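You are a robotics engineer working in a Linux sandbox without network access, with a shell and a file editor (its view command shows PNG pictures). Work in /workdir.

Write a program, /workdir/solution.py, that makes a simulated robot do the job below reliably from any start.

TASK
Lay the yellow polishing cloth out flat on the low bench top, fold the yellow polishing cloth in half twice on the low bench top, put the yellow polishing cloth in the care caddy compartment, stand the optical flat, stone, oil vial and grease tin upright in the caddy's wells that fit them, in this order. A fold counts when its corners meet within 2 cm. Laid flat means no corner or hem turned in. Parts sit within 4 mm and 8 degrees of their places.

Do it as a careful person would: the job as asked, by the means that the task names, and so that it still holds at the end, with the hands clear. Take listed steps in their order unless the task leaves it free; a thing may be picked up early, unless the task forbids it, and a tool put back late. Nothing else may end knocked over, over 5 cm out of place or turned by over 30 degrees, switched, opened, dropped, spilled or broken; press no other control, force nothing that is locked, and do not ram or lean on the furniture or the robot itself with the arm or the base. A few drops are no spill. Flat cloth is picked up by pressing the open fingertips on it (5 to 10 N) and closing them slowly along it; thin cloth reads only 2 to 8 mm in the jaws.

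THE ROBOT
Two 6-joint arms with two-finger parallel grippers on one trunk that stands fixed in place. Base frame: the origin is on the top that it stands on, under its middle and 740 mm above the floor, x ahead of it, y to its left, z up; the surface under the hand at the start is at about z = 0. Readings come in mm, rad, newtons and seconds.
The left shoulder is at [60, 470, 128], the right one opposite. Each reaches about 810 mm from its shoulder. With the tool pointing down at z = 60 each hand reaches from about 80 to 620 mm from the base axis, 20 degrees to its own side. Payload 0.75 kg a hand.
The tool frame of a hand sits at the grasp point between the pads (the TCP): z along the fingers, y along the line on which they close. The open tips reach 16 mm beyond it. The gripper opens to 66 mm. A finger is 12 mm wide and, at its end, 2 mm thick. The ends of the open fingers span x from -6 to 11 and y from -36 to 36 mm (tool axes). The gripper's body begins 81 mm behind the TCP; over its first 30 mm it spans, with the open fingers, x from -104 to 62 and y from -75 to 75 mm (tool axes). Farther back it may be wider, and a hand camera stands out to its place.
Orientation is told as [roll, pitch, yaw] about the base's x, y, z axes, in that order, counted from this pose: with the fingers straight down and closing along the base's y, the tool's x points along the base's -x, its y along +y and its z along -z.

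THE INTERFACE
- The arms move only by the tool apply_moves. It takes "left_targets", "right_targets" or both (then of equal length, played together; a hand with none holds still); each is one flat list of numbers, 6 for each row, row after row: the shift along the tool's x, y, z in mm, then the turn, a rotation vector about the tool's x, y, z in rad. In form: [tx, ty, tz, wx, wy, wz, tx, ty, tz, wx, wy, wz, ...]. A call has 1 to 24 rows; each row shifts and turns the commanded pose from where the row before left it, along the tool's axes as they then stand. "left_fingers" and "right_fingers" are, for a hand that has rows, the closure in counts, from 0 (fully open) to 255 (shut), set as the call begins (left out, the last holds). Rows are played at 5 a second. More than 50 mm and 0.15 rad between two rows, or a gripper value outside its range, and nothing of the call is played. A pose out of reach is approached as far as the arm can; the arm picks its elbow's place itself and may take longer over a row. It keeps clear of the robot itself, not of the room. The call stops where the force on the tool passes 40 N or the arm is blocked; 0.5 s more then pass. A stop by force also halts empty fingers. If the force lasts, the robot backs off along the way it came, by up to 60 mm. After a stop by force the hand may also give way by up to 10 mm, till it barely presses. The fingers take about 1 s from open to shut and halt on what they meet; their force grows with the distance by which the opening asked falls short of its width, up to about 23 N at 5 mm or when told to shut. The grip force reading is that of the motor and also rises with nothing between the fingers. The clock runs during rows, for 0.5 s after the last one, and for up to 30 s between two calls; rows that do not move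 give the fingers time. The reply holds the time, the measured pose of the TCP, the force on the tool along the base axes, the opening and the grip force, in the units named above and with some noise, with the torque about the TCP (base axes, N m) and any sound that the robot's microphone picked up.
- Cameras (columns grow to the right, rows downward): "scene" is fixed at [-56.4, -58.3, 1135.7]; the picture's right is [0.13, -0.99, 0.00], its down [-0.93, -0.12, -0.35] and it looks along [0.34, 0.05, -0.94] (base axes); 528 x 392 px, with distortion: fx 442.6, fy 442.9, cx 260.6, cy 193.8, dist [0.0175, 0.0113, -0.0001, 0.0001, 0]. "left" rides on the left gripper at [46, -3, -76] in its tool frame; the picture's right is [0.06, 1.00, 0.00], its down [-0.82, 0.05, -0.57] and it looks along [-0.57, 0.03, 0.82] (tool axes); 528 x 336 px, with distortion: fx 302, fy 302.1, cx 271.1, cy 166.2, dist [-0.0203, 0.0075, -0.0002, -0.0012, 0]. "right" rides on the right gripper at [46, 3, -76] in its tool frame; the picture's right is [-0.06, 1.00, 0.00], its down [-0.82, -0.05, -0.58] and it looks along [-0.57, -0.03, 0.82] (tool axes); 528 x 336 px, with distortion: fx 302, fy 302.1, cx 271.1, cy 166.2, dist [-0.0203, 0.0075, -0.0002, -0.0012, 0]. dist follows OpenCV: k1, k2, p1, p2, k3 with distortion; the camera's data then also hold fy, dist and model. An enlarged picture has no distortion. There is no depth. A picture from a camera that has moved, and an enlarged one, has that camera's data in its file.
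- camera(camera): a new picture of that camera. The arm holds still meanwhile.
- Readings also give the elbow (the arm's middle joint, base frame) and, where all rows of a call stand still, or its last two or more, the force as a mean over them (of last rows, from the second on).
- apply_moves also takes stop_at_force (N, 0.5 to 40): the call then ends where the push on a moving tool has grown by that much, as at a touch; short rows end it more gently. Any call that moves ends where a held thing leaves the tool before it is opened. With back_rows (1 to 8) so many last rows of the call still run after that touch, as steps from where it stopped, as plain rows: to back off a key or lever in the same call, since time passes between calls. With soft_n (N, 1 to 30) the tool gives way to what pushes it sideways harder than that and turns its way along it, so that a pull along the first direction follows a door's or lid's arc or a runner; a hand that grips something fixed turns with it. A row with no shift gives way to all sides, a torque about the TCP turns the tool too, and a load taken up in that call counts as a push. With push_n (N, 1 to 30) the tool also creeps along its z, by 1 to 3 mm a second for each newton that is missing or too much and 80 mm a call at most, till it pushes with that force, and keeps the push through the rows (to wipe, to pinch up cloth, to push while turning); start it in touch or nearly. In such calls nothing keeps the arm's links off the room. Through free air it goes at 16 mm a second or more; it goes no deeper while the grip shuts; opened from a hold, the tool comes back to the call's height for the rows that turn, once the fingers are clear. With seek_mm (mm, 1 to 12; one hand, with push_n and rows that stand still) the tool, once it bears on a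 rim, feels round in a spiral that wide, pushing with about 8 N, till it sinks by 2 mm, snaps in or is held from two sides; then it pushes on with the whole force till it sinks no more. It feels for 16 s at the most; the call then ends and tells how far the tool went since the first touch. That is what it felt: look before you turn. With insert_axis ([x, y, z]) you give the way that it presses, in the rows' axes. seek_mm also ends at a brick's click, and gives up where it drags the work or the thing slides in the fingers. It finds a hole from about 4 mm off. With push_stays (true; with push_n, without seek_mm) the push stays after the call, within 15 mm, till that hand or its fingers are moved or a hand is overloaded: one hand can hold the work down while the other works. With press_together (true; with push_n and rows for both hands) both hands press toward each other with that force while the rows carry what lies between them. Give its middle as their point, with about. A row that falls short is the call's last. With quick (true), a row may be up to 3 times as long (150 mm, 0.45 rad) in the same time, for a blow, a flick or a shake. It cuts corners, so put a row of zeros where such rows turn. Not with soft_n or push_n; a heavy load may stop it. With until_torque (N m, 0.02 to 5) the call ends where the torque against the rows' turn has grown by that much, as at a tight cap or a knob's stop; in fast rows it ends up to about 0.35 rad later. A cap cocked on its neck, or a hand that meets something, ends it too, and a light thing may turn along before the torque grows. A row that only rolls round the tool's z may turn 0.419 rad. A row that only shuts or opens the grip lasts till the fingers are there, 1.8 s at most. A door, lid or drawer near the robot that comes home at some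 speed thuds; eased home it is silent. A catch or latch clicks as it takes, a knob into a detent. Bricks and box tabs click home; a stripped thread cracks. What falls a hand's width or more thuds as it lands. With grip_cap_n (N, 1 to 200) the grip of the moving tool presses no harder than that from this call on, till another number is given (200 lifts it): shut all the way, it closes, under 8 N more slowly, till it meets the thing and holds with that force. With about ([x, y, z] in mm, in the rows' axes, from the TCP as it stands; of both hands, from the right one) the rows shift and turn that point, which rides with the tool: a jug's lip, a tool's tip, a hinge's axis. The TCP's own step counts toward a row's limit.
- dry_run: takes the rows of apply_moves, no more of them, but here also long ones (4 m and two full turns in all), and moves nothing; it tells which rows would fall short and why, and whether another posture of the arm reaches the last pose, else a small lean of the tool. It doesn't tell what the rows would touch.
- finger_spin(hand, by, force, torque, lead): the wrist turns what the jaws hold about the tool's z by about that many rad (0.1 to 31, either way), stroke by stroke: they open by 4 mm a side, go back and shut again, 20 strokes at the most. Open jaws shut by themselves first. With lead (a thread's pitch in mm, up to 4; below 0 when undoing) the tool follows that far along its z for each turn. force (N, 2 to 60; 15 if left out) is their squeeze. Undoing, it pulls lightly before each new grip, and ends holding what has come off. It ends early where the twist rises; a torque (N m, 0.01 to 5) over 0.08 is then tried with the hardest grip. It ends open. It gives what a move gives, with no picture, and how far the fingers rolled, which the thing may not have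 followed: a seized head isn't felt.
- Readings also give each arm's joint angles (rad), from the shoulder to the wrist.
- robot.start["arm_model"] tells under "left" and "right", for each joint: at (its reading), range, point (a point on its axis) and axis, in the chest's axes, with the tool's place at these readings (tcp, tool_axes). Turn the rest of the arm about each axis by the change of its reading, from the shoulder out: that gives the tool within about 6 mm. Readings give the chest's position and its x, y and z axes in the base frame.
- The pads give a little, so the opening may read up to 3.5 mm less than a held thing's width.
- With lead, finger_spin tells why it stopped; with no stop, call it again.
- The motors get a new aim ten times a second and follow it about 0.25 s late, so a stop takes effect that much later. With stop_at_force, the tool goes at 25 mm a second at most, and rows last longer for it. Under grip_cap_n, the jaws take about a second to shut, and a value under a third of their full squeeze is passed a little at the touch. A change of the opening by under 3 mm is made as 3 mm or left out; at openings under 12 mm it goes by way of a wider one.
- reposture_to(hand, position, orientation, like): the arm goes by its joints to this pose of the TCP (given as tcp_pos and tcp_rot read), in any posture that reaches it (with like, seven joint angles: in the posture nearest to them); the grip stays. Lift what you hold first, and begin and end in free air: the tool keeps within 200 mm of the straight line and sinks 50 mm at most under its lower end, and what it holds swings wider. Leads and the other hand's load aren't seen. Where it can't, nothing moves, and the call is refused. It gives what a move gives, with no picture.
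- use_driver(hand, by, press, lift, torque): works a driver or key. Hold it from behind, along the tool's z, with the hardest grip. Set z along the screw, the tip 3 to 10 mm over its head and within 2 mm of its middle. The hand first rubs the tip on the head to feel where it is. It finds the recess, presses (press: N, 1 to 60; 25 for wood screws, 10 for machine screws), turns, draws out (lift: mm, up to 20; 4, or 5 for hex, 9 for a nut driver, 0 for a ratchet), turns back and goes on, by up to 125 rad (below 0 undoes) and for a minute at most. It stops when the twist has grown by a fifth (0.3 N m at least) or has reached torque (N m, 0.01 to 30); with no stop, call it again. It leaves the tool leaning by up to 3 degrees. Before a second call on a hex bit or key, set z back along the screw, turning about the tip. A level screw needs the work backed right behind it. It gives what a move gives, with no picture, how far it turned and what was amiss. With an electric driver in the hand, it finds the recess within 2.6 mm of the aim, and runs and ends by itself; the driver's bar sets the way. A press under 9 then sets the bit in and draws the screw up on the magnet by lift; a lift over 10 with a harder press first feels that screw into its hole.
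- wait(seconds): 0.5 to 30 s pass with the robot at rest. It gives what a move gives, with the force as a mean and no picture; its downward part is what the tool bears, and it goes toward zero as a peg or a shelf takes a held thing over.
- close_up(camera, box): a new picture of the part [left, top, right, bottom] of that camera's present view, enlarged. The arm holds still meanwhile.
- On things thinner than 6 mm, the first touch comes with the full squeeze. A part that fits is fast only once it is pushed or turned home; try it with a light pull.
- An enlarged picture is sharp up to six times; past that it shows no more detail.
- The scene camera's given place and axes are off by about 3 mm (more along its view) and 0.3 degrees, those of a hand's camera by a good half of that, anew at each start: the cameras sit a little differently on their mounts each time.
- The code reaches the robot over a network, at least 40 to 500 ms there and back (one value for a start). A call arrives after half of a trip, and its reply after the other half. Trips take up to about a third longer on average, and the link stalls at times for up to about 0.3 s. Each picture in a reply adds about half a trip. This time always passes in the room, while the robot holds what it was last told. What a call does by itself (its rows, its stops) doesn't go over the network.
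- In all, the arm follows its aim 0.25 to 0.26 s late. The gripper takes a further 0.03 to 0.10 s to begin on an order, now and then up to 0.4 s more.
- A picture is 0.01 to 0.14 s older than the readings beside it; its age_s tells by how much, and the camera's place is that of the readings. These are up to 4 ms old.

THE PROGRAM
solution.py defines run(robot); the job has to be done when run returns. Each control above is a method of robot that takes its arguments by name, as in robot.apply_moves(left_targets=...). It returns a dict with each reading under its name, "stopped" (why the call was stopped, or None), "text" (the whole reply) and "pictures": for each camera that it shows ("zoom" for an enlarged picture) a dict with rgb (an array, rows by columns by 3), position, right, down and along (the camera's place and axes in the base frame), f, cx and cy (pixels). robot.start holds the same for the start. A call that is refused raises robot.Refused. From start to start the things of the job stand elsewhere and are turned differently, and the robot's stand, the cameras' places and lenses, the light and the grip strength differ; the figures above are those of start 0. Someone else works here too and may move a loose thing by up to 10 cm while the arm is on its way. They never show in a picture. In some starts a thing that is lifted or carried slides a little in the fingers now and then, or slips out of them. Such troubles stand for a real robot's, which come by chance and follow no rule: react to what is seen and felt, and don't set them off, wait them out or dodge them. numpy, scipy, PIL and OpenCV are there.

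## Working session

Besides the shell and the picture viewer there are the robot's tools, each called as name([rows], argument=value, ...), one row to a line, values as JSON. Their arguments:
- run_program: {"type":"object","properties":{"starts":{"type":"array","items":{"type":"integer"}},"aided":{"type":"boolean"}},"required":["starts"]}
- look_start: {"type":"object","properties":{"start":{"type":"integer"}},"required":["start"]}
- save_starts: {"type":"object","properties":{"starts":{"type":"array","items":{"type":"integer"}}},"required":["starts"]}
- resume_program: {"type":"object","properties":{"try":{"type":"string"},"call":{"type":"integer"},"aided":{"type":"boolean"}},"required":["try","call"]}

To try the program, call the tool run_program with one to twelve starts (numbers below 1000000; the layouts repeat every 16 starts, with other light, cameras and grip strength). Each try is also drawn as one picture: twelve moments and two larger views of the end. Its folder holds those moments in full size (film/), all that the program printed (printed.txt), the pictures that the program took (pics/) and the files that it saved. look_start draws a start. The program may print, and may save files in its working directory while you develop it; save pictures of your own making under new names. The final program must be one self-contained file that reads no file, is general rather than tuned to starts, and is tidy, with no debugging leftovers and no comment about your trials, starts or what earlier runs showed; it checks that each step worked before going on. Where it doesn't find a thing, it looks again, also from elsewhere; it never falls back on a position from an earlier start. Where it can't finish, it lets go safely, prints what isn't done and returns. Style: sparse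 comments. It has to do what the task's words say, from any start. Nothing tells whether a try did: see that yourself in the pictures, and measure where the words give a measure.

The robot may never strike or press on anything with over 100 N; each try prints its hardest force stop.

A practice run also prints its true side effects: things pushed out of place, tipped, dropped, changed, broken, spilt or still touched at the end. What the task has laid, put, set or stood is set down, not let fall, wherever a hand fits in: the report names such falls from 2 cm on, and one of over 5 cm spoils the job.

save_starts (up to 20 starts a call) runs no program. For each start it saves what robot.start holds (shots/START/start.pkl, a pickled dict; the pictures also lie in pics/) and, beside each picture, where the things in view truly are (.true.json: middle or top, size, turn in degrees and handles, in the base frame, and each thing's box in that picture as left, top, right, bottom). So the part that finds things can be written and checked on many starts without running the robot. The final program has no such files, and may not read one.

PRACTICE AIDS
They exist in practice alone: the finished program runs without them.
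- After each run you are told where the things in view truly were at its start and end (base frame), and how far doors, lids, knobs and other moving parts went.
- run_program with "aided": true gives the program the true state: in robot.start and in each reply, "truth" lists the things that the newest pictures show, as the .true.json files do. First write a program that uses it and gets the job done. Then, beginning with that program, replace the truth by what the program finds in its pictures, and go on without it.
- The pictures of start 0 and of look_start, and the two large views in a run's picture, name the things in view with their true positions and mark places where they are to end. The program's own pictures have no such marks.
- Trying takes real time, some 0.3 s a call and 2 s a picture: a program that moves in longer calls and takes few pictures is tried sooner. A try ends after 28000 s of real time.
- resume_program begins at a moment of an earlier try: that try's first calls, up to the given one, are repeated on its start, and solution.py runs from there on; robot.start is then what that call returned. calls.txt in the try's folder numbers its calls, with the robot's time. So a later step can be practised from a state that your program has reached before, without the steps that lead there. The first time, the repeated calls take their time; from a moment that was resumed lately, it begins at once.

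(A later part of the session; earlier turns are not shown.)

View /workdir/dev/m2.png

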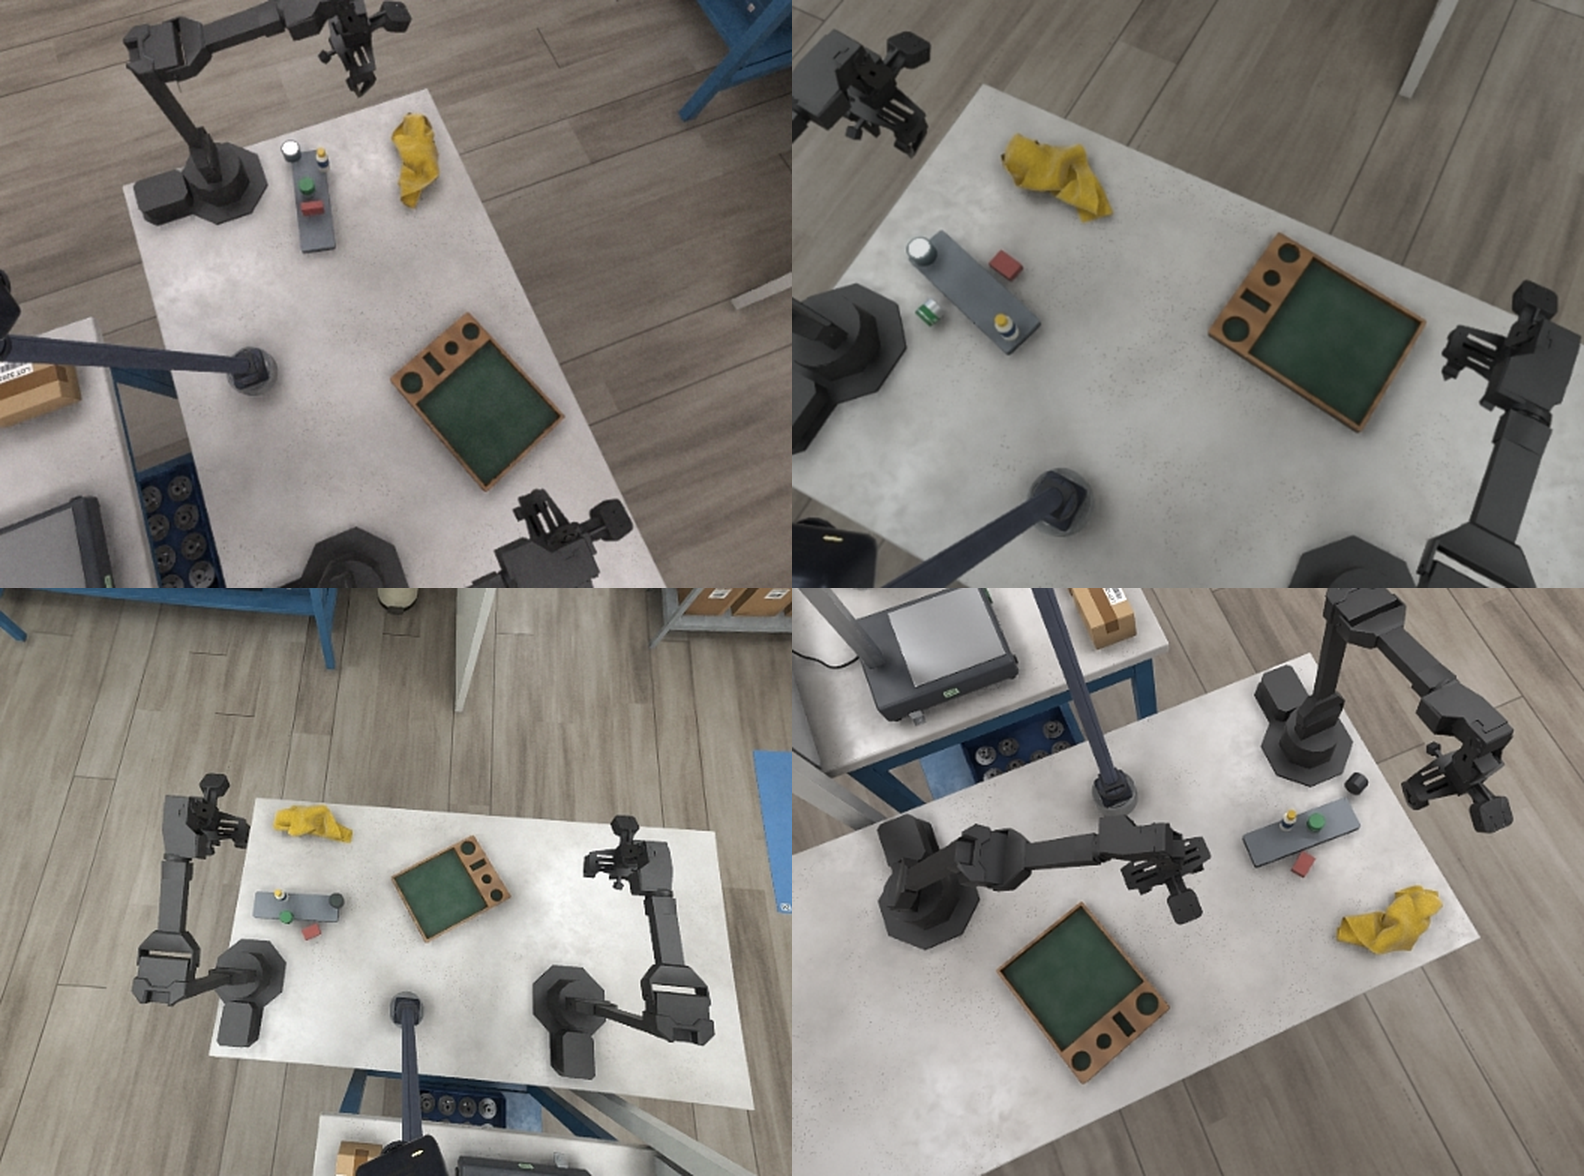

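View /workdir/dev/m3.png

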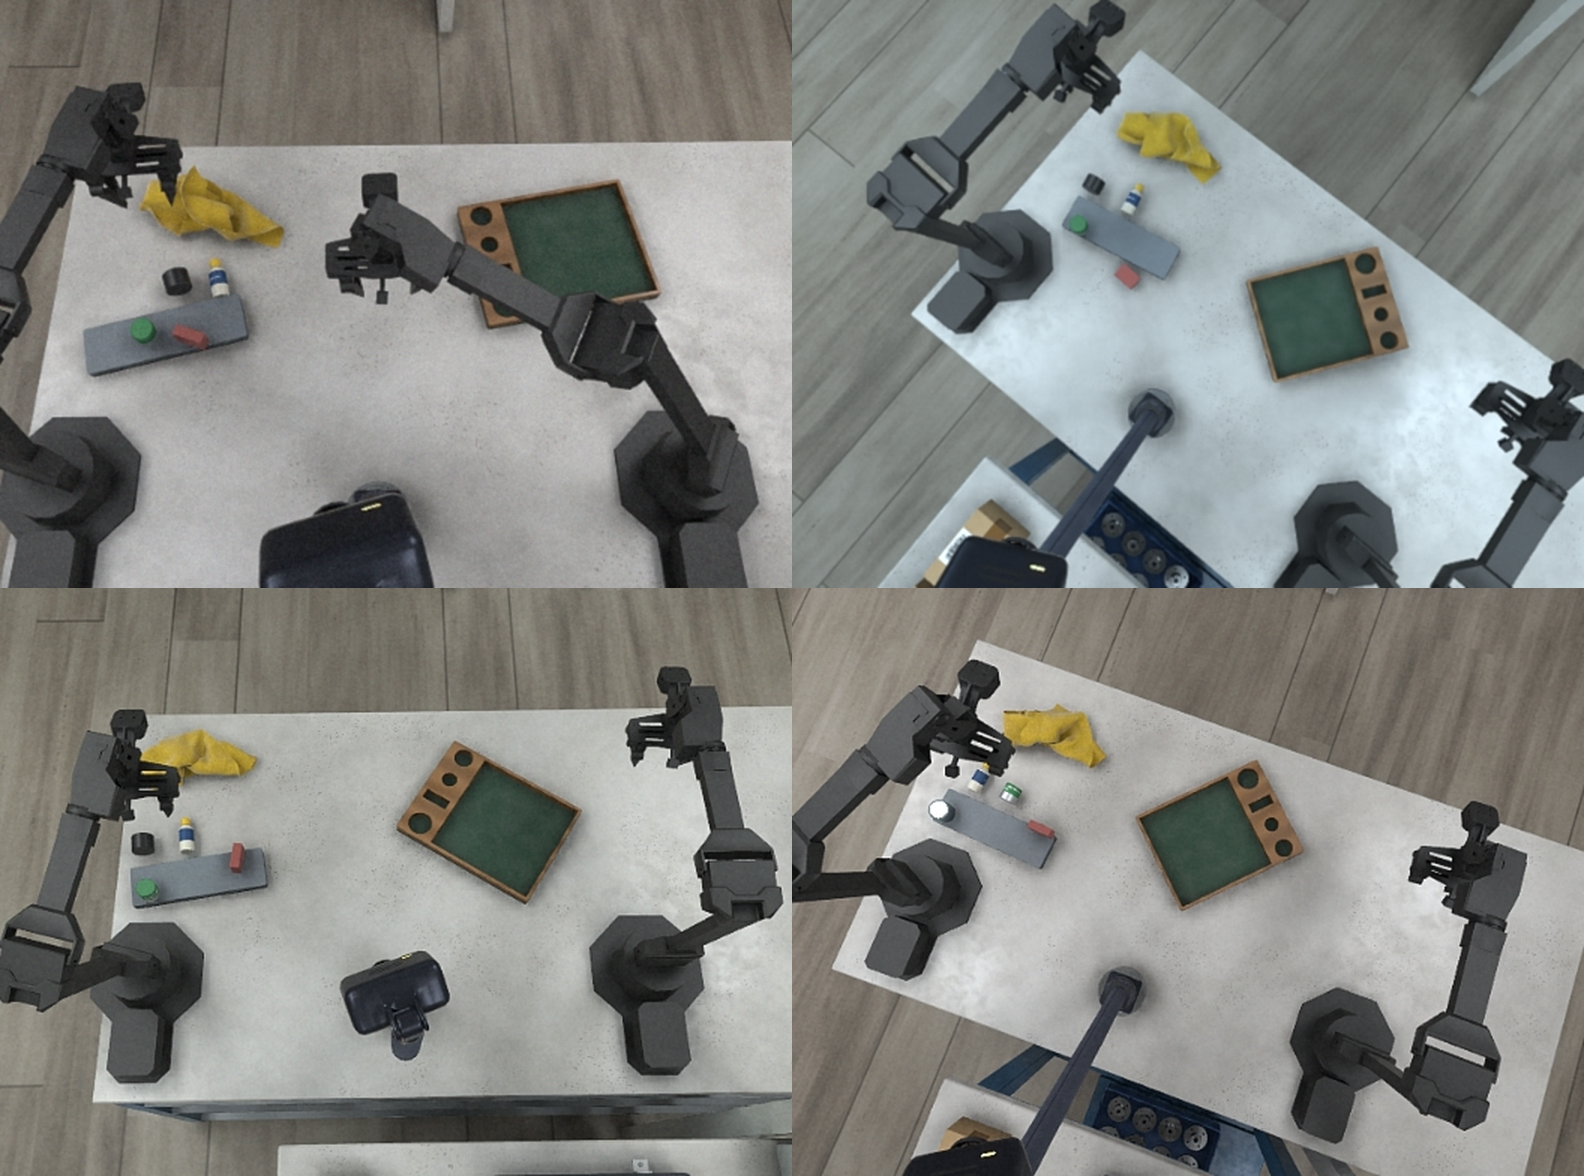

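```bash
cd /workdir; python3 -c "
import json,pickle
for s in range(16):
    T={}
    for c in ['left','right','scene']:
        for t in json.load(open(f'shots/{s}/pics/000_{c}.true.json'))['things']: T[t['name']]=t
    d=pickle.load(open(f'shots/{s}/start.pkl','rb'))
    p=d['pictures']['scene']
    print(s,[(n.split()[-1],t['tilt']) for n,t in T.items() if 'tilt' in t][1:5],p['position'],p['f'],p['rgb'].shape,d['pictures']['left']['f'],d['pictures']['left']['rgb'].shape,d['arm_model']['left']['point'][0])
"
```

```text
0 [('flat', 0), ('stone', 0), ('vial', 0), ('tin', 0)] [ -56.4  -58.3 1135.7] 442.6 (392, 528, 3) 302.0 (336, 528, 3) [60.0, 470.0, -48.0]
1 [('flat', 0), ('stone', 0), ('vial', 90), ('tin', 90)] [  74.7 -191.8 1146.3] 436.6 (392, 528, 3) 302.0 (336, 528, 3) [60.0, 470.0, -48.0]
2 [('flat', 0), ('stone', 0), ('vial', 90), ('tin', 0)] [ 550.8 -213.7 1170.8] 337.1 (392, 528, 3) 302.0 (336, 528, 3) [60.0, 470.0, -48.0]
3 [('flat', 0), ('stone', 0), ('vial', 90), ('tin', 90)] [ -85.9 -197.5 1134. ] 488.5 (392, 528, 3) 302.0 (336, 528, 3) [60.0, 470.0, -48.0]
4 [('flat', 90), ('stone', 0), ('vial', 90), ('tin', 0)] [-168.8  -67.4 1145.3] 421.2 (392, 528, 3) 302.0 (336, 528, 3) [60.0, 470.0, -48.0]
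5 [('flat', 37), ('stone', 90), ('vial', 0), ('tin', 0)] [-247.8 -113.9 1515.7] 524.8 (392, 528, 3) 302.0 (336, 528, 3) [60.0, 470.0, -48.0]
6 [('flat', 0), ('stone', 0), ('vial', 90), ('tin', 0)] [  45.   -15.8 1590.7] 524.8 (392, 528, 3) 302.0 (336, 528, 3) [60.0, 470.0, -48.0]
7 [('flat', 0), ('stone', 34), ('vial', 90), ('tin', 90)] [ -13.2  -13.8 1170.2] 433.0 (392, 528, 3) 302.0 (336, 528, 3) [60.0, 470.0, -48.0]
8 [('flat', 0), ('stone', 0), ('vial', 0), ('tin', 0)] [ 214.2 -275.2 1175. ] 358.2 (392, 528, 3) 302.0 (336, 528, 3) [60.0, 470.0, -48.0]
9 [('flat', 0), ('stone', 90), ('vial', 0), ('tin', 90)] [-3.0000e-01 -2.1450e+02  1.1743e+03] 473.7 (392, 528, 3) 302.0 (336, 528, 3) [60.0, 470.0, -48.0]
10 [('flat', 0), ('stone', 90), ('vial', 0), ('tin', 0)] [ 106.    53.6 1158.8] 251.1 (392, 528, 3) 302.0 (336, 528, 3) [60.0, 470.0, -48.0]
11 [('flat', 90), ('stone', 90), ('vial', 0), ('tin', 0)] [ 539.9  -62.2 1174.3] 361.5 (392, 528, 3) 302.0 (336, 528, 3) [60.0, 470.0, -48.0]
12 [('flat', 90), ('stone', 0), ('vial', 90), ('tin', 0)] [-157.7  -19.5 1182.4] 506.3 (392, 528, 3) 302.0 (336, 528, 3) [60.0, 470.0, -48.0]
13 [('flat', 90), ('stone', 90), ('vial', 90), ('tin', 0)] [ 135.    26.6 1169.3] 353.4 (392, 528, 3) 302.0 (336, 528, 3) [60.0, 470.0, -48.0]
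14 [('flat', 90), ('stone', 0), ('vial', 90), ('tin', 0)] [-285.3   20.4 1459.3] 524.8 (392, 528, 3) 302.0 (336, 528, 3) [60.0, 470.0, -48.0]
15 [('flat', 0), ('stone', 0), ('vial', 90), ('tin', 90)] [ 131.   -74.8 1155.4] 352.2 (392, 528, 3) 302.0 (336, 528, 3) [60.0, 470.0, -48.0]
```

```bash
cd /workdir
cat > solution.py <<'E'
import numpy as np, time, pickle
def run(robot):
    s=robot.start
    print(s['text']); print([k for k in s])
    import os; print(os.getcwd(), os.listdir('.'))
    T={t['name']:t for t in s['truth']} if isinstance(s['truth'],list) else s['truth']
    print(T)
    t0=time.time()
    r=robot.close_up(camera='scene',box=[100,125,198,198]); print(r['text'],{k:v for k,v in r['pictures']['zoom'].items() if k!='rgb'},r['pictures']['zoom']['rgb'].shape,time.time()-t0)
    r=robot.close_up(camera='scene',box=[55,165,175,245]); print(r['pictures']['zoom']['rgb'].shape,time.time()-t0)
    r=robot.close_up(camera='scene',box=[245,120,395,255]); print(r['pictures']['zoom']['rgb'].shape,time.time()-t0)
    r=robot.apply_moves(left_targets=[-20,0,0,0,0,0]*5); print(r['text'],list(r['pictures']),time.time()-t0)
    r=robot.apply_moves(left_targets=[0,0,0,0,0,0]*2); print(r['text'],list(r['pictures']),time.time()-t0)
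    r=robot.apply_moves(left_targets=[0,0,20,0,0,0]*5); print(r['text'],list(r['pictures']),time.time()-t0)
    r=robot.apply_moves(left_targets=[0,0,0,0,0,0]*2); print(r['text'],list(r['pictures']),time.time()-t0)
    r=robot.camera(camera='left'); print(r['text'],list(r['pictures']),time.time()-t0); print(r.get('truth'))
    r=robot.apply_moves(left_targets=[0,0,-20,0,0,0]*5,left_fingers=255); print(r['text'],list(r['pictures']),time.time()-t0)
    r=robot.camera(camera='left')
    r=robot.dry_run(left_targets=[0,-500,0,0,0,0,0,-300,0,0,0,0]); print(r)
E
```

```text
(no output)
```

run_program(starts=[0], aided=true)

```text
start 0: the program ran to its end; ended at 9 s after 11 calls; force stops 0; side effects: none; picture: runs/003_start0/film.png
truly, at the start (base frame, mm): yellow polishing cloth middle [420.0, 336.0, 20.0], its own corners [[476.0, 338.0, 1.0], [420.0, 444.0, 16.0], [404.0, 343.0, 84.0], [357.0, 239.0, 1.0]], 24% lying open; low bench top top [230.0, -200.0, 0.0], turned 90.0 degrees; care caddy compartment top [417.0, -125.0, 5.0], turned 161.0 degrees; wooden care caddy middle [405.0, -158.0, 11.0], turned 161.0 degrees; round optical flat middle [302.0, 496.0, 34.0], turned -50.0 degrees; red deburring stone middle [232.0, 338.0, 35.0], turned 44.0 degrees; small oil vial middle [245.0, 252.0, 54.0], turned 174.0 degrees; small grease tin middle [267.0, 402.0, 36.0], turned 88.0 degrees; grey care kit board middle [266.0, 375.0, 9.0], turned 88.0 degrees
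truly, at the end (base frame, mm): yellow polishing cloth middle [420.0, 336.0, 20.0], its own corners [[476.0, 338.0, 1.0], [420.0, 444.0, 16.0], [404.0, 343.0, 84.0], [357.0, 239.0, 1.0]], 24% lying open; low bench top top [230.0, -200.0, 0.0], turned 90.0 degrees; care caddy compartment top [417.0, -125.0, 5.0], turned 161.0 degrees; wooden care caddy middle [405.0, -158.0, 11.0], turned 161.0 degrees; round optical flat middle [302.0, 496.0, 34.0], turned -50.0 degrees; red deburring stone middle [232.0, 338.0, 35.0], turned 44.0 degrees; small oil vial middle [245.0, 252.0, 54.0], turned 174.0 degrees; small grease tin middle [267.0, 402.0, 36.0], turned 88.0 degrees; grey care kit board middle [266.0, 375.0, 9.0], turned 88.0 degrees
8, 310.1]
left_tcp_rot: [0.007, 0.014, 0.0]
left_wrist_force: [-5.1, 1.9, -4.0]
left_torque: [-0.02, -0.1, 0.03]
left_grip_width: 0.0
left_grip_force: 18.4
left_joint angles: [0.302, -0.049, 0.0, 1.354, -0.002, 1.854, 0.3]
left_elbow: [103.0, 457.0, 430.9]
right_tcp_pos: [395.4, -470.4, 203.1]
right_tcp_rot: [-0.001, 0.014, 0.002]
right_wrist_force: [0.7, 0.5, -0.3]
right_torque: [-0.06, 0.04, 0.0]
right_grip_width: 66.0
right_grip_force: 0.1
right_joint angles: [0.0, -0.066, 0.0, 1.731, -0.002, 1.491, -0.003]
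right_elbow: [100.1, -469.8, 431.2]
left joints allow a turn about the tool's z of: [3.316, -2.618]
chest position: [-0.2, 0.1, 127.9]
chest axes: [[1.0, 0.0, 0.0], [0.0, 1.0, 0.0], [0.0, 0.0, 1.0]] [] 7.779839038848877
{'stopped': None, 'text': 'left hand would fall short: row 1, 2 (row 1: joint 5 at its end (1 is at the shoulder); short by 259.0 mm and 0.0 rad; no clear posture reaches the last pose from here)', 'left hand would fall short': 'row 1, 2 (row 1: joint 5 at its end (1 is at the shoulder); short by 259.0 mm and 0.0 rad; no clear posture reaches the last pose from here)', 'truth': [{'name': 'yellow polishing cloth', 'centre': [420.0, 336.0, 20.0], 'corners': [[352.0, 245.0, 26.0], [388.0, 196.0, 14.0], [462.0, 412.0, 1.0], [420.0, 444.0, 16.0]], 'top_z': 84.0, 'own_corners': [[476.0, 338.0, 1.0], [420.0, 444.0, 16.0], [404.0, 343.0, 84.0], [357.0, 239.0, 1.0]], 'lies_open': 0.24}, {'name': 'low bench top', 'top': [230.0, -200.0, 0.0], 'size': [1480.0, 780.0], 'yaw': 90.0}, {'name': 'care caddy compartment', 'top': [417.0, -125.0, 5.0], 'size': [212.0, 212.0], 'yaw': 161.0}, {'name': 'wooden care caddy', 'centre': [405.0, -158.0, 11.0], 'size': [230.0, 300.0, 22.0], 'yaw': 161.0, 'tilt': 0, 'foot_top_z': [0.0, 22.0]}, {'name': 'round optical flat', 'centre': [302.0, 496.0, 34.0], 'size': [44.0, 44.0, 32.0], 'yaw': -50.0, 'tilt': 0, 'foot_top_z': [18.0, 50.0]}, {'name': 'red deburring stone', 'centre': [232.0, 338.0, 35.0], 'size': [18.0, 50.0, 34.0], 'yaw': 44.0, 'tilt': 0, 'foot_top_z': [18.0, 52.0]}, {'name': 'small oil vial', 'centre': [245.0, 252.0, 54.0], 'size': [28.0, 28.0, 72.0], 'yaw': 174.0, 'tilt': 0, 'foot_top_z': [18.0, 90.0]}, {'name': 'small grease tin', 'centre': [267.0, 402.0, 36.0], 'size': [36.0, 36.0, 36.0], 'yaw': 88.0, 'tilt': 0, 'foot_top_z':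 [18.0, 54.0]}, {'name': 'grey care kit board', 'centre': [266.0, 375.0, 9.0], 'size': [260.0, 80.0, 18.0], 'yaw': 88.0, 'tilt': 0, 'foot_top_z': [0.0, 18.0]}], 'pictures': {}}
```

```bash
cd /workdir/runs/003_start0; ls -R . | head -50; cat calls.txt; grep -v -E "^(right_|chest|left_elbow|left_torque)" printed.txt | cut -c1-400 | head -120
```

```text
.:
calls.txt
film
film.png
pics
printed.txt
solution.py

./film:
00_0s.png
01_0s.png
02_0s.png
03_5s.png
04_5s.png
05_5s.png
06_5s.png
07_5s.png
08_5s.png
09_9s.png
10_9s.png
11_9s.png

./pics:
000_left.json
000_left.png
000_right.json
000_right.png
000_scene.json
000_scene.png
001_zoom.json
001_zoom.png
002_zoom.json
002_zoom.png
003_zoom.json
003_zoom.png
009_left.json
009_left.png
011_left.json
011_left.png
1 0.1 s close_up
2 0.4 s close_up
3 0.6 s close_up
4 2.4 s apply_moves
5 3.5 s apply_moves
6 5.2 s apply_moves
7 6.2 s apply_moves
8 6.4 s camera
9 8.2 s apply_moves
10 8.4 s camera
11 8.6 s dry_run
time_s: 0.0
left_tcp_pos: [276.6, 370.9, 312.7]
left_tcp_rot: [0.007, 0.009, -0.001]
left_wrist_force: [-0.1, 0.6, 0.0]
left_grip_width: 66.0
left_grip_force: 0.1
left_joint angles: [0.431, -0.353, 0.0, 1.646, -0.002, 1.861, 0.429]
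['stopped', 'text', 'time_s', 'left_tcp_pos', 'left_tcp_rot', 'left_wrist_force', 'left_torque', 'left_grip_width', 'left_grip_force', 'left_joint angles', 'left_elbow', 'right_tcp_pos', 'right_tcp_rot', 'right_wrist_force', 'right_torque', 'right_grip_width', 'right_grip_force', 'right_joint angles', 'right_elbow', 'chest position', 'chest axes', 'truth', 'pictures', 'arm_model']
/workdir/runs/003_start0 ['.link', 'solution.py', 'printed.txt', 'pics']
{'yellow polishing cloth': {'name': 'yellow polishing cloth', 'centre': [420.0, 336.0, 20.0], 'corners': [[352.0, 245.0, 26.0], [388.0, 196.0, 14.0], [462.0, 412.0, 1.0], [420.0, 444.0, 16.0]], 'top_z': 84.0, 'own_corners': [[476.0, 338.0, 1.0], [420.0, 444.0, 16.0], [404.0, 343.0, 84.0], [357.0, 239.0, 1.0]], 'lies_open': 0.24}, 'low bench top': {'name': 'low bench top', 'top': [230.0, -200.0, 0.
5.38 times; it has an f, cx and cy of its own {'position': array([ -56.4,  -58.3, 1135.7]), 'right': array([ 0.1322, -0.9912,  0.    ]), 'down': array([-0.9293, -0.124 , -0.348 ]), 'along': array([ 0.345 ,  0.046 , -0.9375]), 'f': 2383.1, 'cx': 863.6, 'cy': 369.9, 'age_s': 0.028} (393, 528, 3) 0.8283162117004395
(393, 528, 3) 1.710435152053833
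(393, 528, 3) 2.293883800506592
time_s: 2.4
left_tcp_pos: [373.5, 371.3, 310.6]
left_tcp_rot: [0.007, 0.014, 0.0]
left_wrist_force: [-4.2, 1.5, -4.5]
left_grip_width: 66.0
left_grip_force: 0.0
left_joint angles: [0.305, -0.056, 0.0, 1.358, -0.002, 1.855, 0.304]
left joints allow a turn about the tool's z of: [3.316, -2.618]
time_s: 3.5
left_tcp_pos: [373.8, 371.3, 310.8]
left_tcp_rot: [0.007, 0.014, 0.0]
left_wrist_force: [-5.4, 1.3, -4.8]
left_mean force: [-4.63, 1.46, -4.6]
left_grip_width: 66.0
left_grip_force: 0.0
left_joint angles: [0.305, -0.054, 0.0, 1.356, -0.002, 1.855, 0.304]
left joints allow a turn about the tool's z of: [3.316, -2.618]
time_s: 5.2
left_tcp_pos: [376.5, 371.3, 209.9]
left_tcp_rot: [0.009, 0.023, -0.002]
left_wrist_force: [4.8, -1.8, 1.4]
left_grip_width: 66.0
left_grip_force: 0.0
left_joint angles: [0.304, -0.073, 0.0, 1.717, -0.002, 1.522, 0.3]
left joints allow a turn about the tool's z of: [3.316, -2.618]
time_s: 6.2
left_tcp_pos: [376.4, 371.4, 209.3]
left_tcp_rot: [0.009, 0.023, -0.002]
left_wrist_force: [6.0, -2.4, 2.6]
left_mean force: [5.51, -1.38, 2.33]
left_grip_width: 66.0
left_grip_force: 0.0
left_joint angles: [0.304, -0.075, 0.0, 1.721, -0.002, 1.52, 0.3]
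left joints allow a turn about the tool's z of: [3.316, -2.618]
taken ['left'] 6.671514511108398
[{'name': 'yellow polishing cloth', 'centre': [420.0, 336.0, 20.0], 'corners': [[352.0, 245.0, 26.0], [388.0, 196.0, 14.0], [462.0, 412.0, 1.0], [420.0, 444.0, 16.0]], 'top_z': 84.0, 'own_corners': [[476.0, 338.0, 1.0], [420.0, 444.0, 16.0], [404.0, 343.0, 84.0], [357.0, 239.0, 1.0]], 'lies_open': 0.24}, {'name': 'low bench top', 'top': [230.0, -200.0, 0.0], 'size': [1480.0, 780.0], 'yaw': 90.0}, 
time_s: 8.2
left_tcp_pos: [375.9, 371.8, 310.1]
left_tcp_rot: [0.007, 0.014, 0.0]
left_wrist_force: [-5.1, 1.9, -4.0]
left_grip_width: 0.0
left_grip_force: 18.4
left_joint angles: [0.302, -0.049, 0.0, 1.354, -0.002, 1.854, 0.3]
left joints allow a turn about the tool's z of: [3.316, -2.618]
{'stopped': None, 'text': 'left hand would fall short: row 1, 2 (row 1: joint 5 at its end (1 is at the shoulder); short by 259.0 mm and 0.0 rad; no clear posture reaches the last pose from here)', 'left hand would fall short': 'row 1, 2 (row 1: joint 5 at its end (1 is at the shoulder); short by 259.0 mm and 0.0 rad; no clear posture reaches the last pose from here)', 'truth': [{'name': 'yellow p
```

```bash
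cd /workdir; cat > dev/mont.py <<'E'
import sys
from PIL import Image, ImageDraw
def mont(files,out,cols=3,scale=1.0):
    ims=[Image.open(f).convert('RGB') for f in files]
    ims=[i.resize((int(i.width*scale),int(i.height*scale)),Image.LANCZOS) for i in ims]
    w=max(i.width for i in ims);h=max(i.height for i in ims)
    rows=(len(ims)+cols-1)//cols
    M=Image.new('RGB',(w*min(cols,len(ims)),h*rows))
    for k,i in enumerate(ims):
        ImageDraw.Draw(i).text((3,3),files[k].split('/')[-1][:-4],fill=(255,0,0))
        M.paste(i,((k%cols)*w,(k//cols)*h))
    M.save(out)
if __name__=='__main__':
    mont(sys.argv[3:],'/workdir/dev/m.png',int(sys.argv[1]),float(sys.argv[2]))
E
cd runs/003_start0/pics; python3 /workdir/dev/mont.py 3 1 001_zoom.png 002_zoom.png 003_zoom.png 009_left.png 011_left.png 000_left.png
```

```text
(no output)
```

View /workdir/dev/m.png

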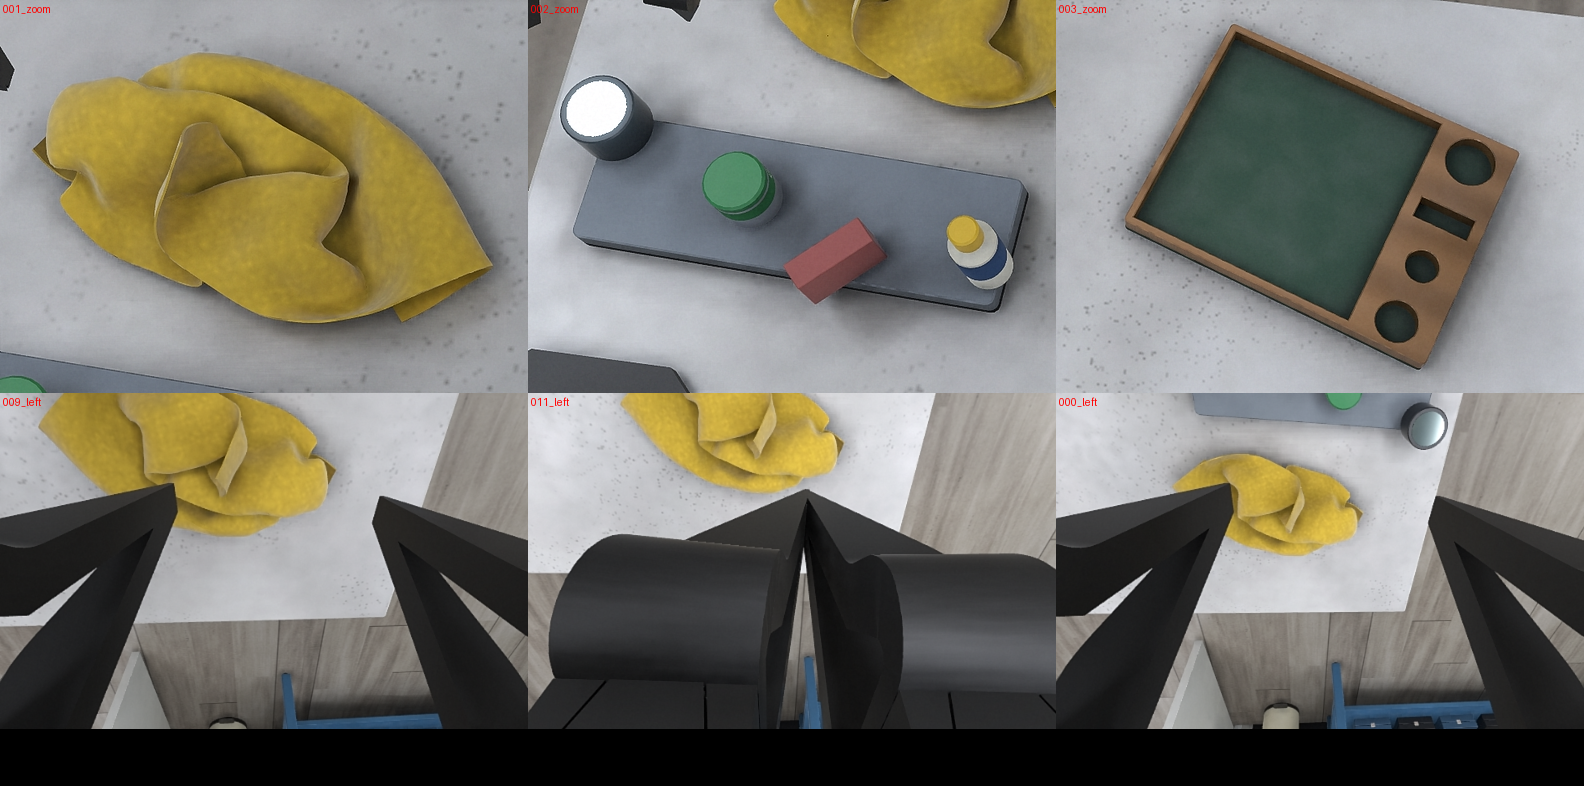

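```bash
mkdir -p /workdir/src /workdir/exp; cd /workdir; cat > src/00_base.py <<'E'
import math

import cv2
import numpy as np
from scipy import ndimage, optimize
from scipy.spatial.transform import Rotation

HANDS = ("left", "right")
UP = np.array([0.0, 0.0, 1.0])
DOWN_AXES = np.diag([-1.0, 1.0, -1.0])


class Failed(Exception):
    pass


# ---------------------------------------------------------------- geometry

def vec(*a):
    return np.array(a, float)


def norm(v):
    return float(np.linalg.norm(v))


def unit(v):
    return np.asarray(v, float) / max(norm(v), 1e-9)


def at(p, z):
    return vec(p[0], p[1], z)


def heading(a):
    return vec(math.cos(a), math.sin(a), 0.0)


def bearing(v):
    return math.atan2(v[1], v[0])


def wrap(a, period=2 * math.pi):
    return (a + period / 2) % period - period / 2


def turn(v):
    return cv2.Rodrigues(np.asarray(v, float))[0]


def turn_of(R):
    return Rotation.from_matrix(R).as_rotvec()


def pose(p, R):
    T = np.eye(4)
    T[:3, :3], T[:3, 3] = R, p
    return T


def inv(T):
    return pose(-T[:3, :3].T @ T[:3, 3], T[:3, :3].T)


def apply(T, P):
    return np.asarray(P, float) @ T[:3, :3].T + T[:3, 3]


def shifted(T, d):
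    return pose(T[:3, 3] + d, T[:3, :3])


def pointing_down(yaw=0.0, lean=(0.0, 0.0)):
    """Tool axes turned by yaw, the fingers then leaning toward the level vector lean (rad)."""
    return turn([lean[1], -lean[0], 0.0]) @ turn([0.0, 0.0, yaw]) @ DOWN_AXES


def between(A, B, s):
    w = turn_of(A[:3, :3].T @ B[:3, :3])
    return pose(A[:3, 3] + s * (B[:3, 3] - A[:3, 3]), A[:3, :3] @ turn(s * w))


# ---------------------------------------------------------------- cameras

class View:
    def __init__(self, pic):
        self.rgb = np.ascontiguousarray(pic["rgb"])
        self.h, self.w = self.rgb.shape[:2]
        self.K = np.array([[pic["f"], 0, pic["cx"]], [0, pic.get("fy", pic["f"]), pic["cy"]], [0, 0, 1.0]])
        if pic.get("dist") is not None:
            self.rgb = cv2.undistort(self.rgb, self.K, np.asarray(pic["dist"], float))
        u, _, v = np.linalg.svd(np.column_stack([pic["right"], pic["down"], pic["along"]]))
        self.T = pose(pic["position"], u @ v)

    @property
    def eye(self):
        return self.T[:3, 3]

    def project(self, P):
        c = (np.asarray(P, float) - self.eye) @ self.T[:3, :3]
        return (c / np.maximum(c[..., 2:], 1e-3) @ self.K.T)[..., :2]

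    def rays(self, uv):
        uv = np.asarray(uv, float)
        return np.concatenate([uv, np.ones(uv.shape[:-1] + (1,))], -1) @ np.linalg.inv(self.K).T @ self.T[:3, :3].T

    def on_level(self, uv, z=0.0):
        d = self.rays(uv)
        return self.eye + d * ((z - self.eye[2]) / np.minimum(d[..., 2:], -1e-3))

    def homography(self, z=0.0):
        R = self.T[:3, :3].T
        return self.K @ np.column_stack([R[:, 0], R[:, 1], R @ (z * UP - self.eye)])


# ---------------------------------------------------------------- arm kinematics

class Kinematics:
    JOINTS = [0, 1, 3, 4, 5, 6]

    def __init__(self, model, chest):
        pick = lambda key: np.array([model[key][j] for j in self.JOINTS], float)
        self.q0, self.limits = pick("at"), pick("range")
        self.points, self.axes = pick("point") + chest, pick("axis")
        self.axes /= np.linalg.norm(self.axes, axis=1)[:, None]
        u, _, v = np.linalg.svd(np.array(model["tool_axes"], float).T)
        self.T0 = pose(np.array(model["tcp"]) + chest, u @ v)
        self.shoulder = self.points[1]
        self.upper = norm(self.points[2] - self.shoulder)
        self.fore = norm(self.points[4] - self.points[2])
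        self.hand = norm(self.T0[:3, 3] - self.points[4])
        self.side = self.axes[0][2]
        self.crook = math.acos((self.points[2][2] - self.shoulder[2]) / self.upper)
        self.crook = math.copysign(self.crook, (self.points[2] - self.shoulder) @ heading(self.side * self.q0[0])) - self.q0[1]

    def chain(self, q):
        T, out = np.eye(4), []
        for p, a, d in zip(self.points, self.axes, q - self.q0):
            out.append((apply(T, p), T[:3, :3] @ a))
            R = turn(a * d)
            T = T @ pose(p - R @ p, R)
        return T @ self.T0, out

    def forward(self, q):
        return self.chain(q)[0]

    def inverse(self, T):
        """Joint angles with the elbow up and the wrist bent down, or None."""
        w = T[:3, 3] - self.hand * T[:3, 2] - self.shoulder
        r, d = math.hypot(w[0], w[1]), norm(w)
        if not 60 < d < self.upper + self.fore - 1:
            return None
        swing = bearing(w)
        lift = math.atan2(r, w[2]) - math.acos((self.upper ** 2 + d * d - self.fore ** 2) / (2 * self.upper * d))
        bend = math.pi - math.acos((self.upper ** 2 + self.fore ** 2 - d * d) / (2 * self.upper * self.fore))
        M = (turn([0, 0, swing]) @ turn([0, lift + bend, 0])).T @ T[:3, :3]
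        roll = math.atan2(M[1, 2], M[0, 2])
        pitch = math.acos(max(-1.0, min(1.0, M[2, 2])))
        twist = math.atan2(M[2, 1], -M[2, 0])
        s = self.side
        return vec(s * swing, lift - self.crook, bend + self.crook, s * roll, pitch, s * twist)

    def margin(self, T):
        """How far (rad) the pose is from joint ends, a stretched elbow and a straight wrist."""
        q = self.inverse(T)
        if q is None:
            return -1.0
        ends = min(np.min(q - self.limits[:, 0]), np.min(self.limits[:, 1] - q))
        return float(min(ends, q[2] - self.crook - 0.2, q[4] - 0.15, 2.2 - abs(q[3]), 2.0 - abs(q[0])))
E
cat > dev/t_kin.py <<'E'
import pickle,sys
exec(open('/workdir/src/00_base.py').read())
for s in [0,3]:
  d=pickle.load(open(f'/workdir/shots/{s}/start.pkl','rb'))
  for h in HANDS:
    k=Kinematics(d['arm_model'][h],np.array(d['chest position']))
    print(k.upper,k.fore,k.hand,k.crook,k.side)
    rng=np.random.default_rng(0)
    for i in range(3):
        q=k.q0+rng.normal(size=6)*.3
        print(np.round(k.inverse(k.forward(q))-q,4))
E
python3 dev/t_kin.py
```

```text
305.8703320036123 300.00374997656274 199.71467146907355 0.19590508184503969 -1.0
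[-0.     -0.0002  0.0001 -0.0004 -0.0008  0.0007]
[-0.0001 -0.0002  0.0002 -0.0003 -0.0009  0.0007]
[-0.0002 -0.0002  0.0002 -0.0002 -0.001   0.0006]
305.887201432162 300.018832742213 199.8202442196486 0.1957735589717 1.0
[-0.0001 -0.0001  0.     -0.0001 -0.0008  0.0007]
[-0.     -0.0001  0.0001 -0.0001 -0.0008  0.0007]
[-0.0001 -0.0002  0.0001  0.0001 -0.0009  0.0006]
305.8456473451928 299.9773991486691 199.70866280659934 0.19582734516494033 -1.0
[-0.0001 -0.     -0.0002 -0.0004 -0.0005  0.0008]
[ 0.     -0.     -0.0002 -0.0004 -0.0005  0.0008]
[-0.      0.     -0.0002 -0.0003 -0.0005  0.0008]
305.8622238851996 300.0030333179983 199.7328716060528 0.1957711938033303 1.0
[ 0.0001  0.0004 -0.0007 -0.0007  0.0001  0.0008]Traceback (most recent call last):
  File "/workdir/dev/t_kin.py", line 11, in <module>
    print(np.round(k.inverse(k.forward(q))-q,4))
                   ~~~~~~~~~~~~~~~~~~~~~~~^~
TypeError: unsupported operand type(s) for -: 'NoneType' and 'float'
```

```bash
cd /workdir; cat > src/10_rig.py <<'E'


# ---------------------------------------------------------------- motion

class Rig:
    def __init__(self, robot):
        self.robot = robot
        self.state = dict(robot.start)
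        chest = np.array(self.state["chest position"], float)
        self.kin = {h: Kinematics(robot.start["arm_model"][h], chest) for h in HANDS}

    def call(self, name, **args):
        reply = getattr(self.robot, name)(**args)
        self.state.update({k: v for k, v in reply.items() if k != "pictures"})
        return reply

    def reading(self, hand):
        R = Rotation.from_euler("xyz", self.state[hand + "_tcp_rot"]).as_matrix() @ DOWN_AXES
        return pose(self.state[hand + "_tcp_pos"], R)

    def width(self, hand):
        return self.state[hand + "_grip_width"]

    def force(self, hand):
        return np.array(self.state[hand + "_wrist_force"], float)

    def picture(self, camera, box=None):
        if box is None:
            return View(self.call("camera", camera=camera)["pictures"][camera])
        return View(self.call("close_up", camera=camera, box=[int(round(b)) for b in box])["pictures"]["zoom"])

    def play(self, paths, fingers=None, **options):
        """Plays equally long lists of poses, one row each; returns why it stopped, if it did."""
        rows = {}
        for hand, path in paths.items():
            last, rows[hand] = self.reading(hand), []
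            for T in path:
                D = inv(last) @ T
                rows[hand].append([*D[:3, 3], *turn_of(D[:3, :3])])
                last = T
        count = len(next(iter(rows.values())))
        for i in range(0, count, 24):
            args = {h + "_targets": [round(float(x), 5) for r in rows[h][i:i + 24] for x in r] for h in rows}
            for hand, opening in (fingers or {}).items():
                args[hand + "_fingers"] = int(np.clip(round(255 * (1 - opening / 66)), 0, 255))
            stopped = self.call("apply_moves", **args, **options)["stopped"]
            if stopped:
                return stopped
        return None

    def follow(self, ways, step=30.0, twist=0.12, fingers=None, **options):
        """Moves through way points (equally many for each hand) at up to step mm a row."""
        last = {h: self.reading(h) for h in ways}
        paths = {h: [] for h in ways}
        for goals in zip(*ways.values()):
            goals = dict(zip(ways, goals))
            gaps = [inv(last[h]) @ goals[h] for h in ways]
            n = max(1, *(math.ceil(max(norm(D[:3, 3]) / step, norm(turn_of(D[:3, :3])) / twist)) for D in gaps))
            for h in ways:
                paths[h] += [between(last[h], goals[h], (i + 1) / n) for i in range(n)]
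            last = goals
        return self.play(paths, fingers, **options)

    def arc(self, hand, A, B):
        """Way points from A to B, swinging about the shoulder."""
        c = at(self.kin[hand].shoulder, 0)
        a, b = bearing(A[:3, 3] - c), bearing(B[:3, 3] - c)
        spin = lambda angle: pose(c - turn([0, 0, angle]) @ c, turn([0, 0, angle]))
        A0, B0 = spin(-a) @ A, spin(-b) @ B
        n = max(1, math.ceil(abs(wrap(b - a)) / 0.2))
        return [spin(a + wrap(b - a) * (i + 1) / n) @ between(A0, B0, (i + 1) / n) for i in range(n)]

    def grip(self, openings, rows=5, **options):
        return self.play({h: [self.reading(h)] * rows for h in openings}, openings, **options)
E
cat > build.py <<'E'
import sys,glob
parts=sorted(glob.glob('/workdir/src/*.py'))
s=''.join(open(p).read() for p in parts)
if len(sys.argv)>1:
    s+='\n\n'+open('/workdir/exp/dbg.py').read()+'\n\n'+open(sys.argv[1]).read()
open('/workdir/solution.py','w').write(s)
compile(s,'solution.py','exec')
E
cat > exp/dbg.py <<'E'
import pickle, time
np.set_printoptions(precision=1, suppress=True, linewidth=200)
def truth(rig):
    return {t['name'].split()[-1]: t for t in rig.state.get('truth', [])}
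def dump(name, obj):
    pickle.dump(obj, open(name + '.pkl', 'wb'))
E
cat > exp/e2.py <<'E'
def run(robot):
    rig=Rig(robot)
    def go(h,T): 
        s=rig.follow({h:rig.arc(h,rig.reading(h),T)},step=45,twist=.14)
        if s: print('STOP',s)
    park={'left':pose(vec(200,720,280),pointing_down(1.0)),'right':pose(vec(200,-720,280),pointing_down(-1.0))}
    for h in HANDS: go(h,park[h])
    full=rig.picture('scene')
    tiles=[]
    for x in (170,330,490):
        for y in (-400,-190,20,230,440):
            P=full.project(np.array([[x+a,y+b,0] for a in(-85,85) for b in (-110,110)]))
            lo,hi=P.min(0),P.max(0)
            box=[max(0,lo[0]),max(0,lo[1]),min(full.w,hi[0]),min(full.h,hi[1])]
            tiles.append(rig.call('close_up',camera='scene',box=[int(b) for b in box])['pictures']['zoom'])
    shots=[]
    rng=np.random.default_rng(1)
    for h,sg in (('left',1),('right',-1)):
        k=rig.kin[h]
        n=0
        while n<16:
            p=vec(rng.uniform(150,520),rng.uniform(-50,200) if h=='left' else rng.uniform(-400,150),rng.uniform(60,160))
            if h=='left' and n%2: p=vec(rng.uniform(200,480),rng.uniform(200,450),rng.uniform(140,200))
            a=bearing(p-k.shoulder)
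            lean=heading(a)[:2]*rng.uniform(-.2,.6)+rng.normal(size=2)*.15
            T=pose(p,pointing_down(a+rng.uniform(-1.2,1.2),lean))
            if k.margin(T)<.15: continue
            n+=1
            cur=rig.reading(h)
            U=pose(at(p,220),T[:3,:3])
            rig.follow({h:[pose(at(cur[:3,3],220),cur[:3,:3])]+rig.arc(h,pose(at(cur[:3,3],220),cur[:3,:3]),U)+[T]},step=45,twist=.14)
            r=rig.call('camera',camera=h)
            D=inv(T)@rig.reading(h)
            print(h,p,'err',rig.reading(h)[:3,3]-p,np.degrees(turn_of(D[:3,:3])),rig.force(h),rig.state['stopped'])
            shots.append((h,r['pictures'][h],rig.reading(h),rig.state[h+'_joint angles']))
        cur=rig.reading(h); rig.follow({h:[pose(at(cur[:3,3],280),cur[:3,:3])]})
        go(h,park[h])
    dump('cal',dict(tiles=tiles,shots=shots,truth=robot.start['truth'],start=robot.start))
E
python3 build.py exp/e2.py
```

```text
(no output)
```

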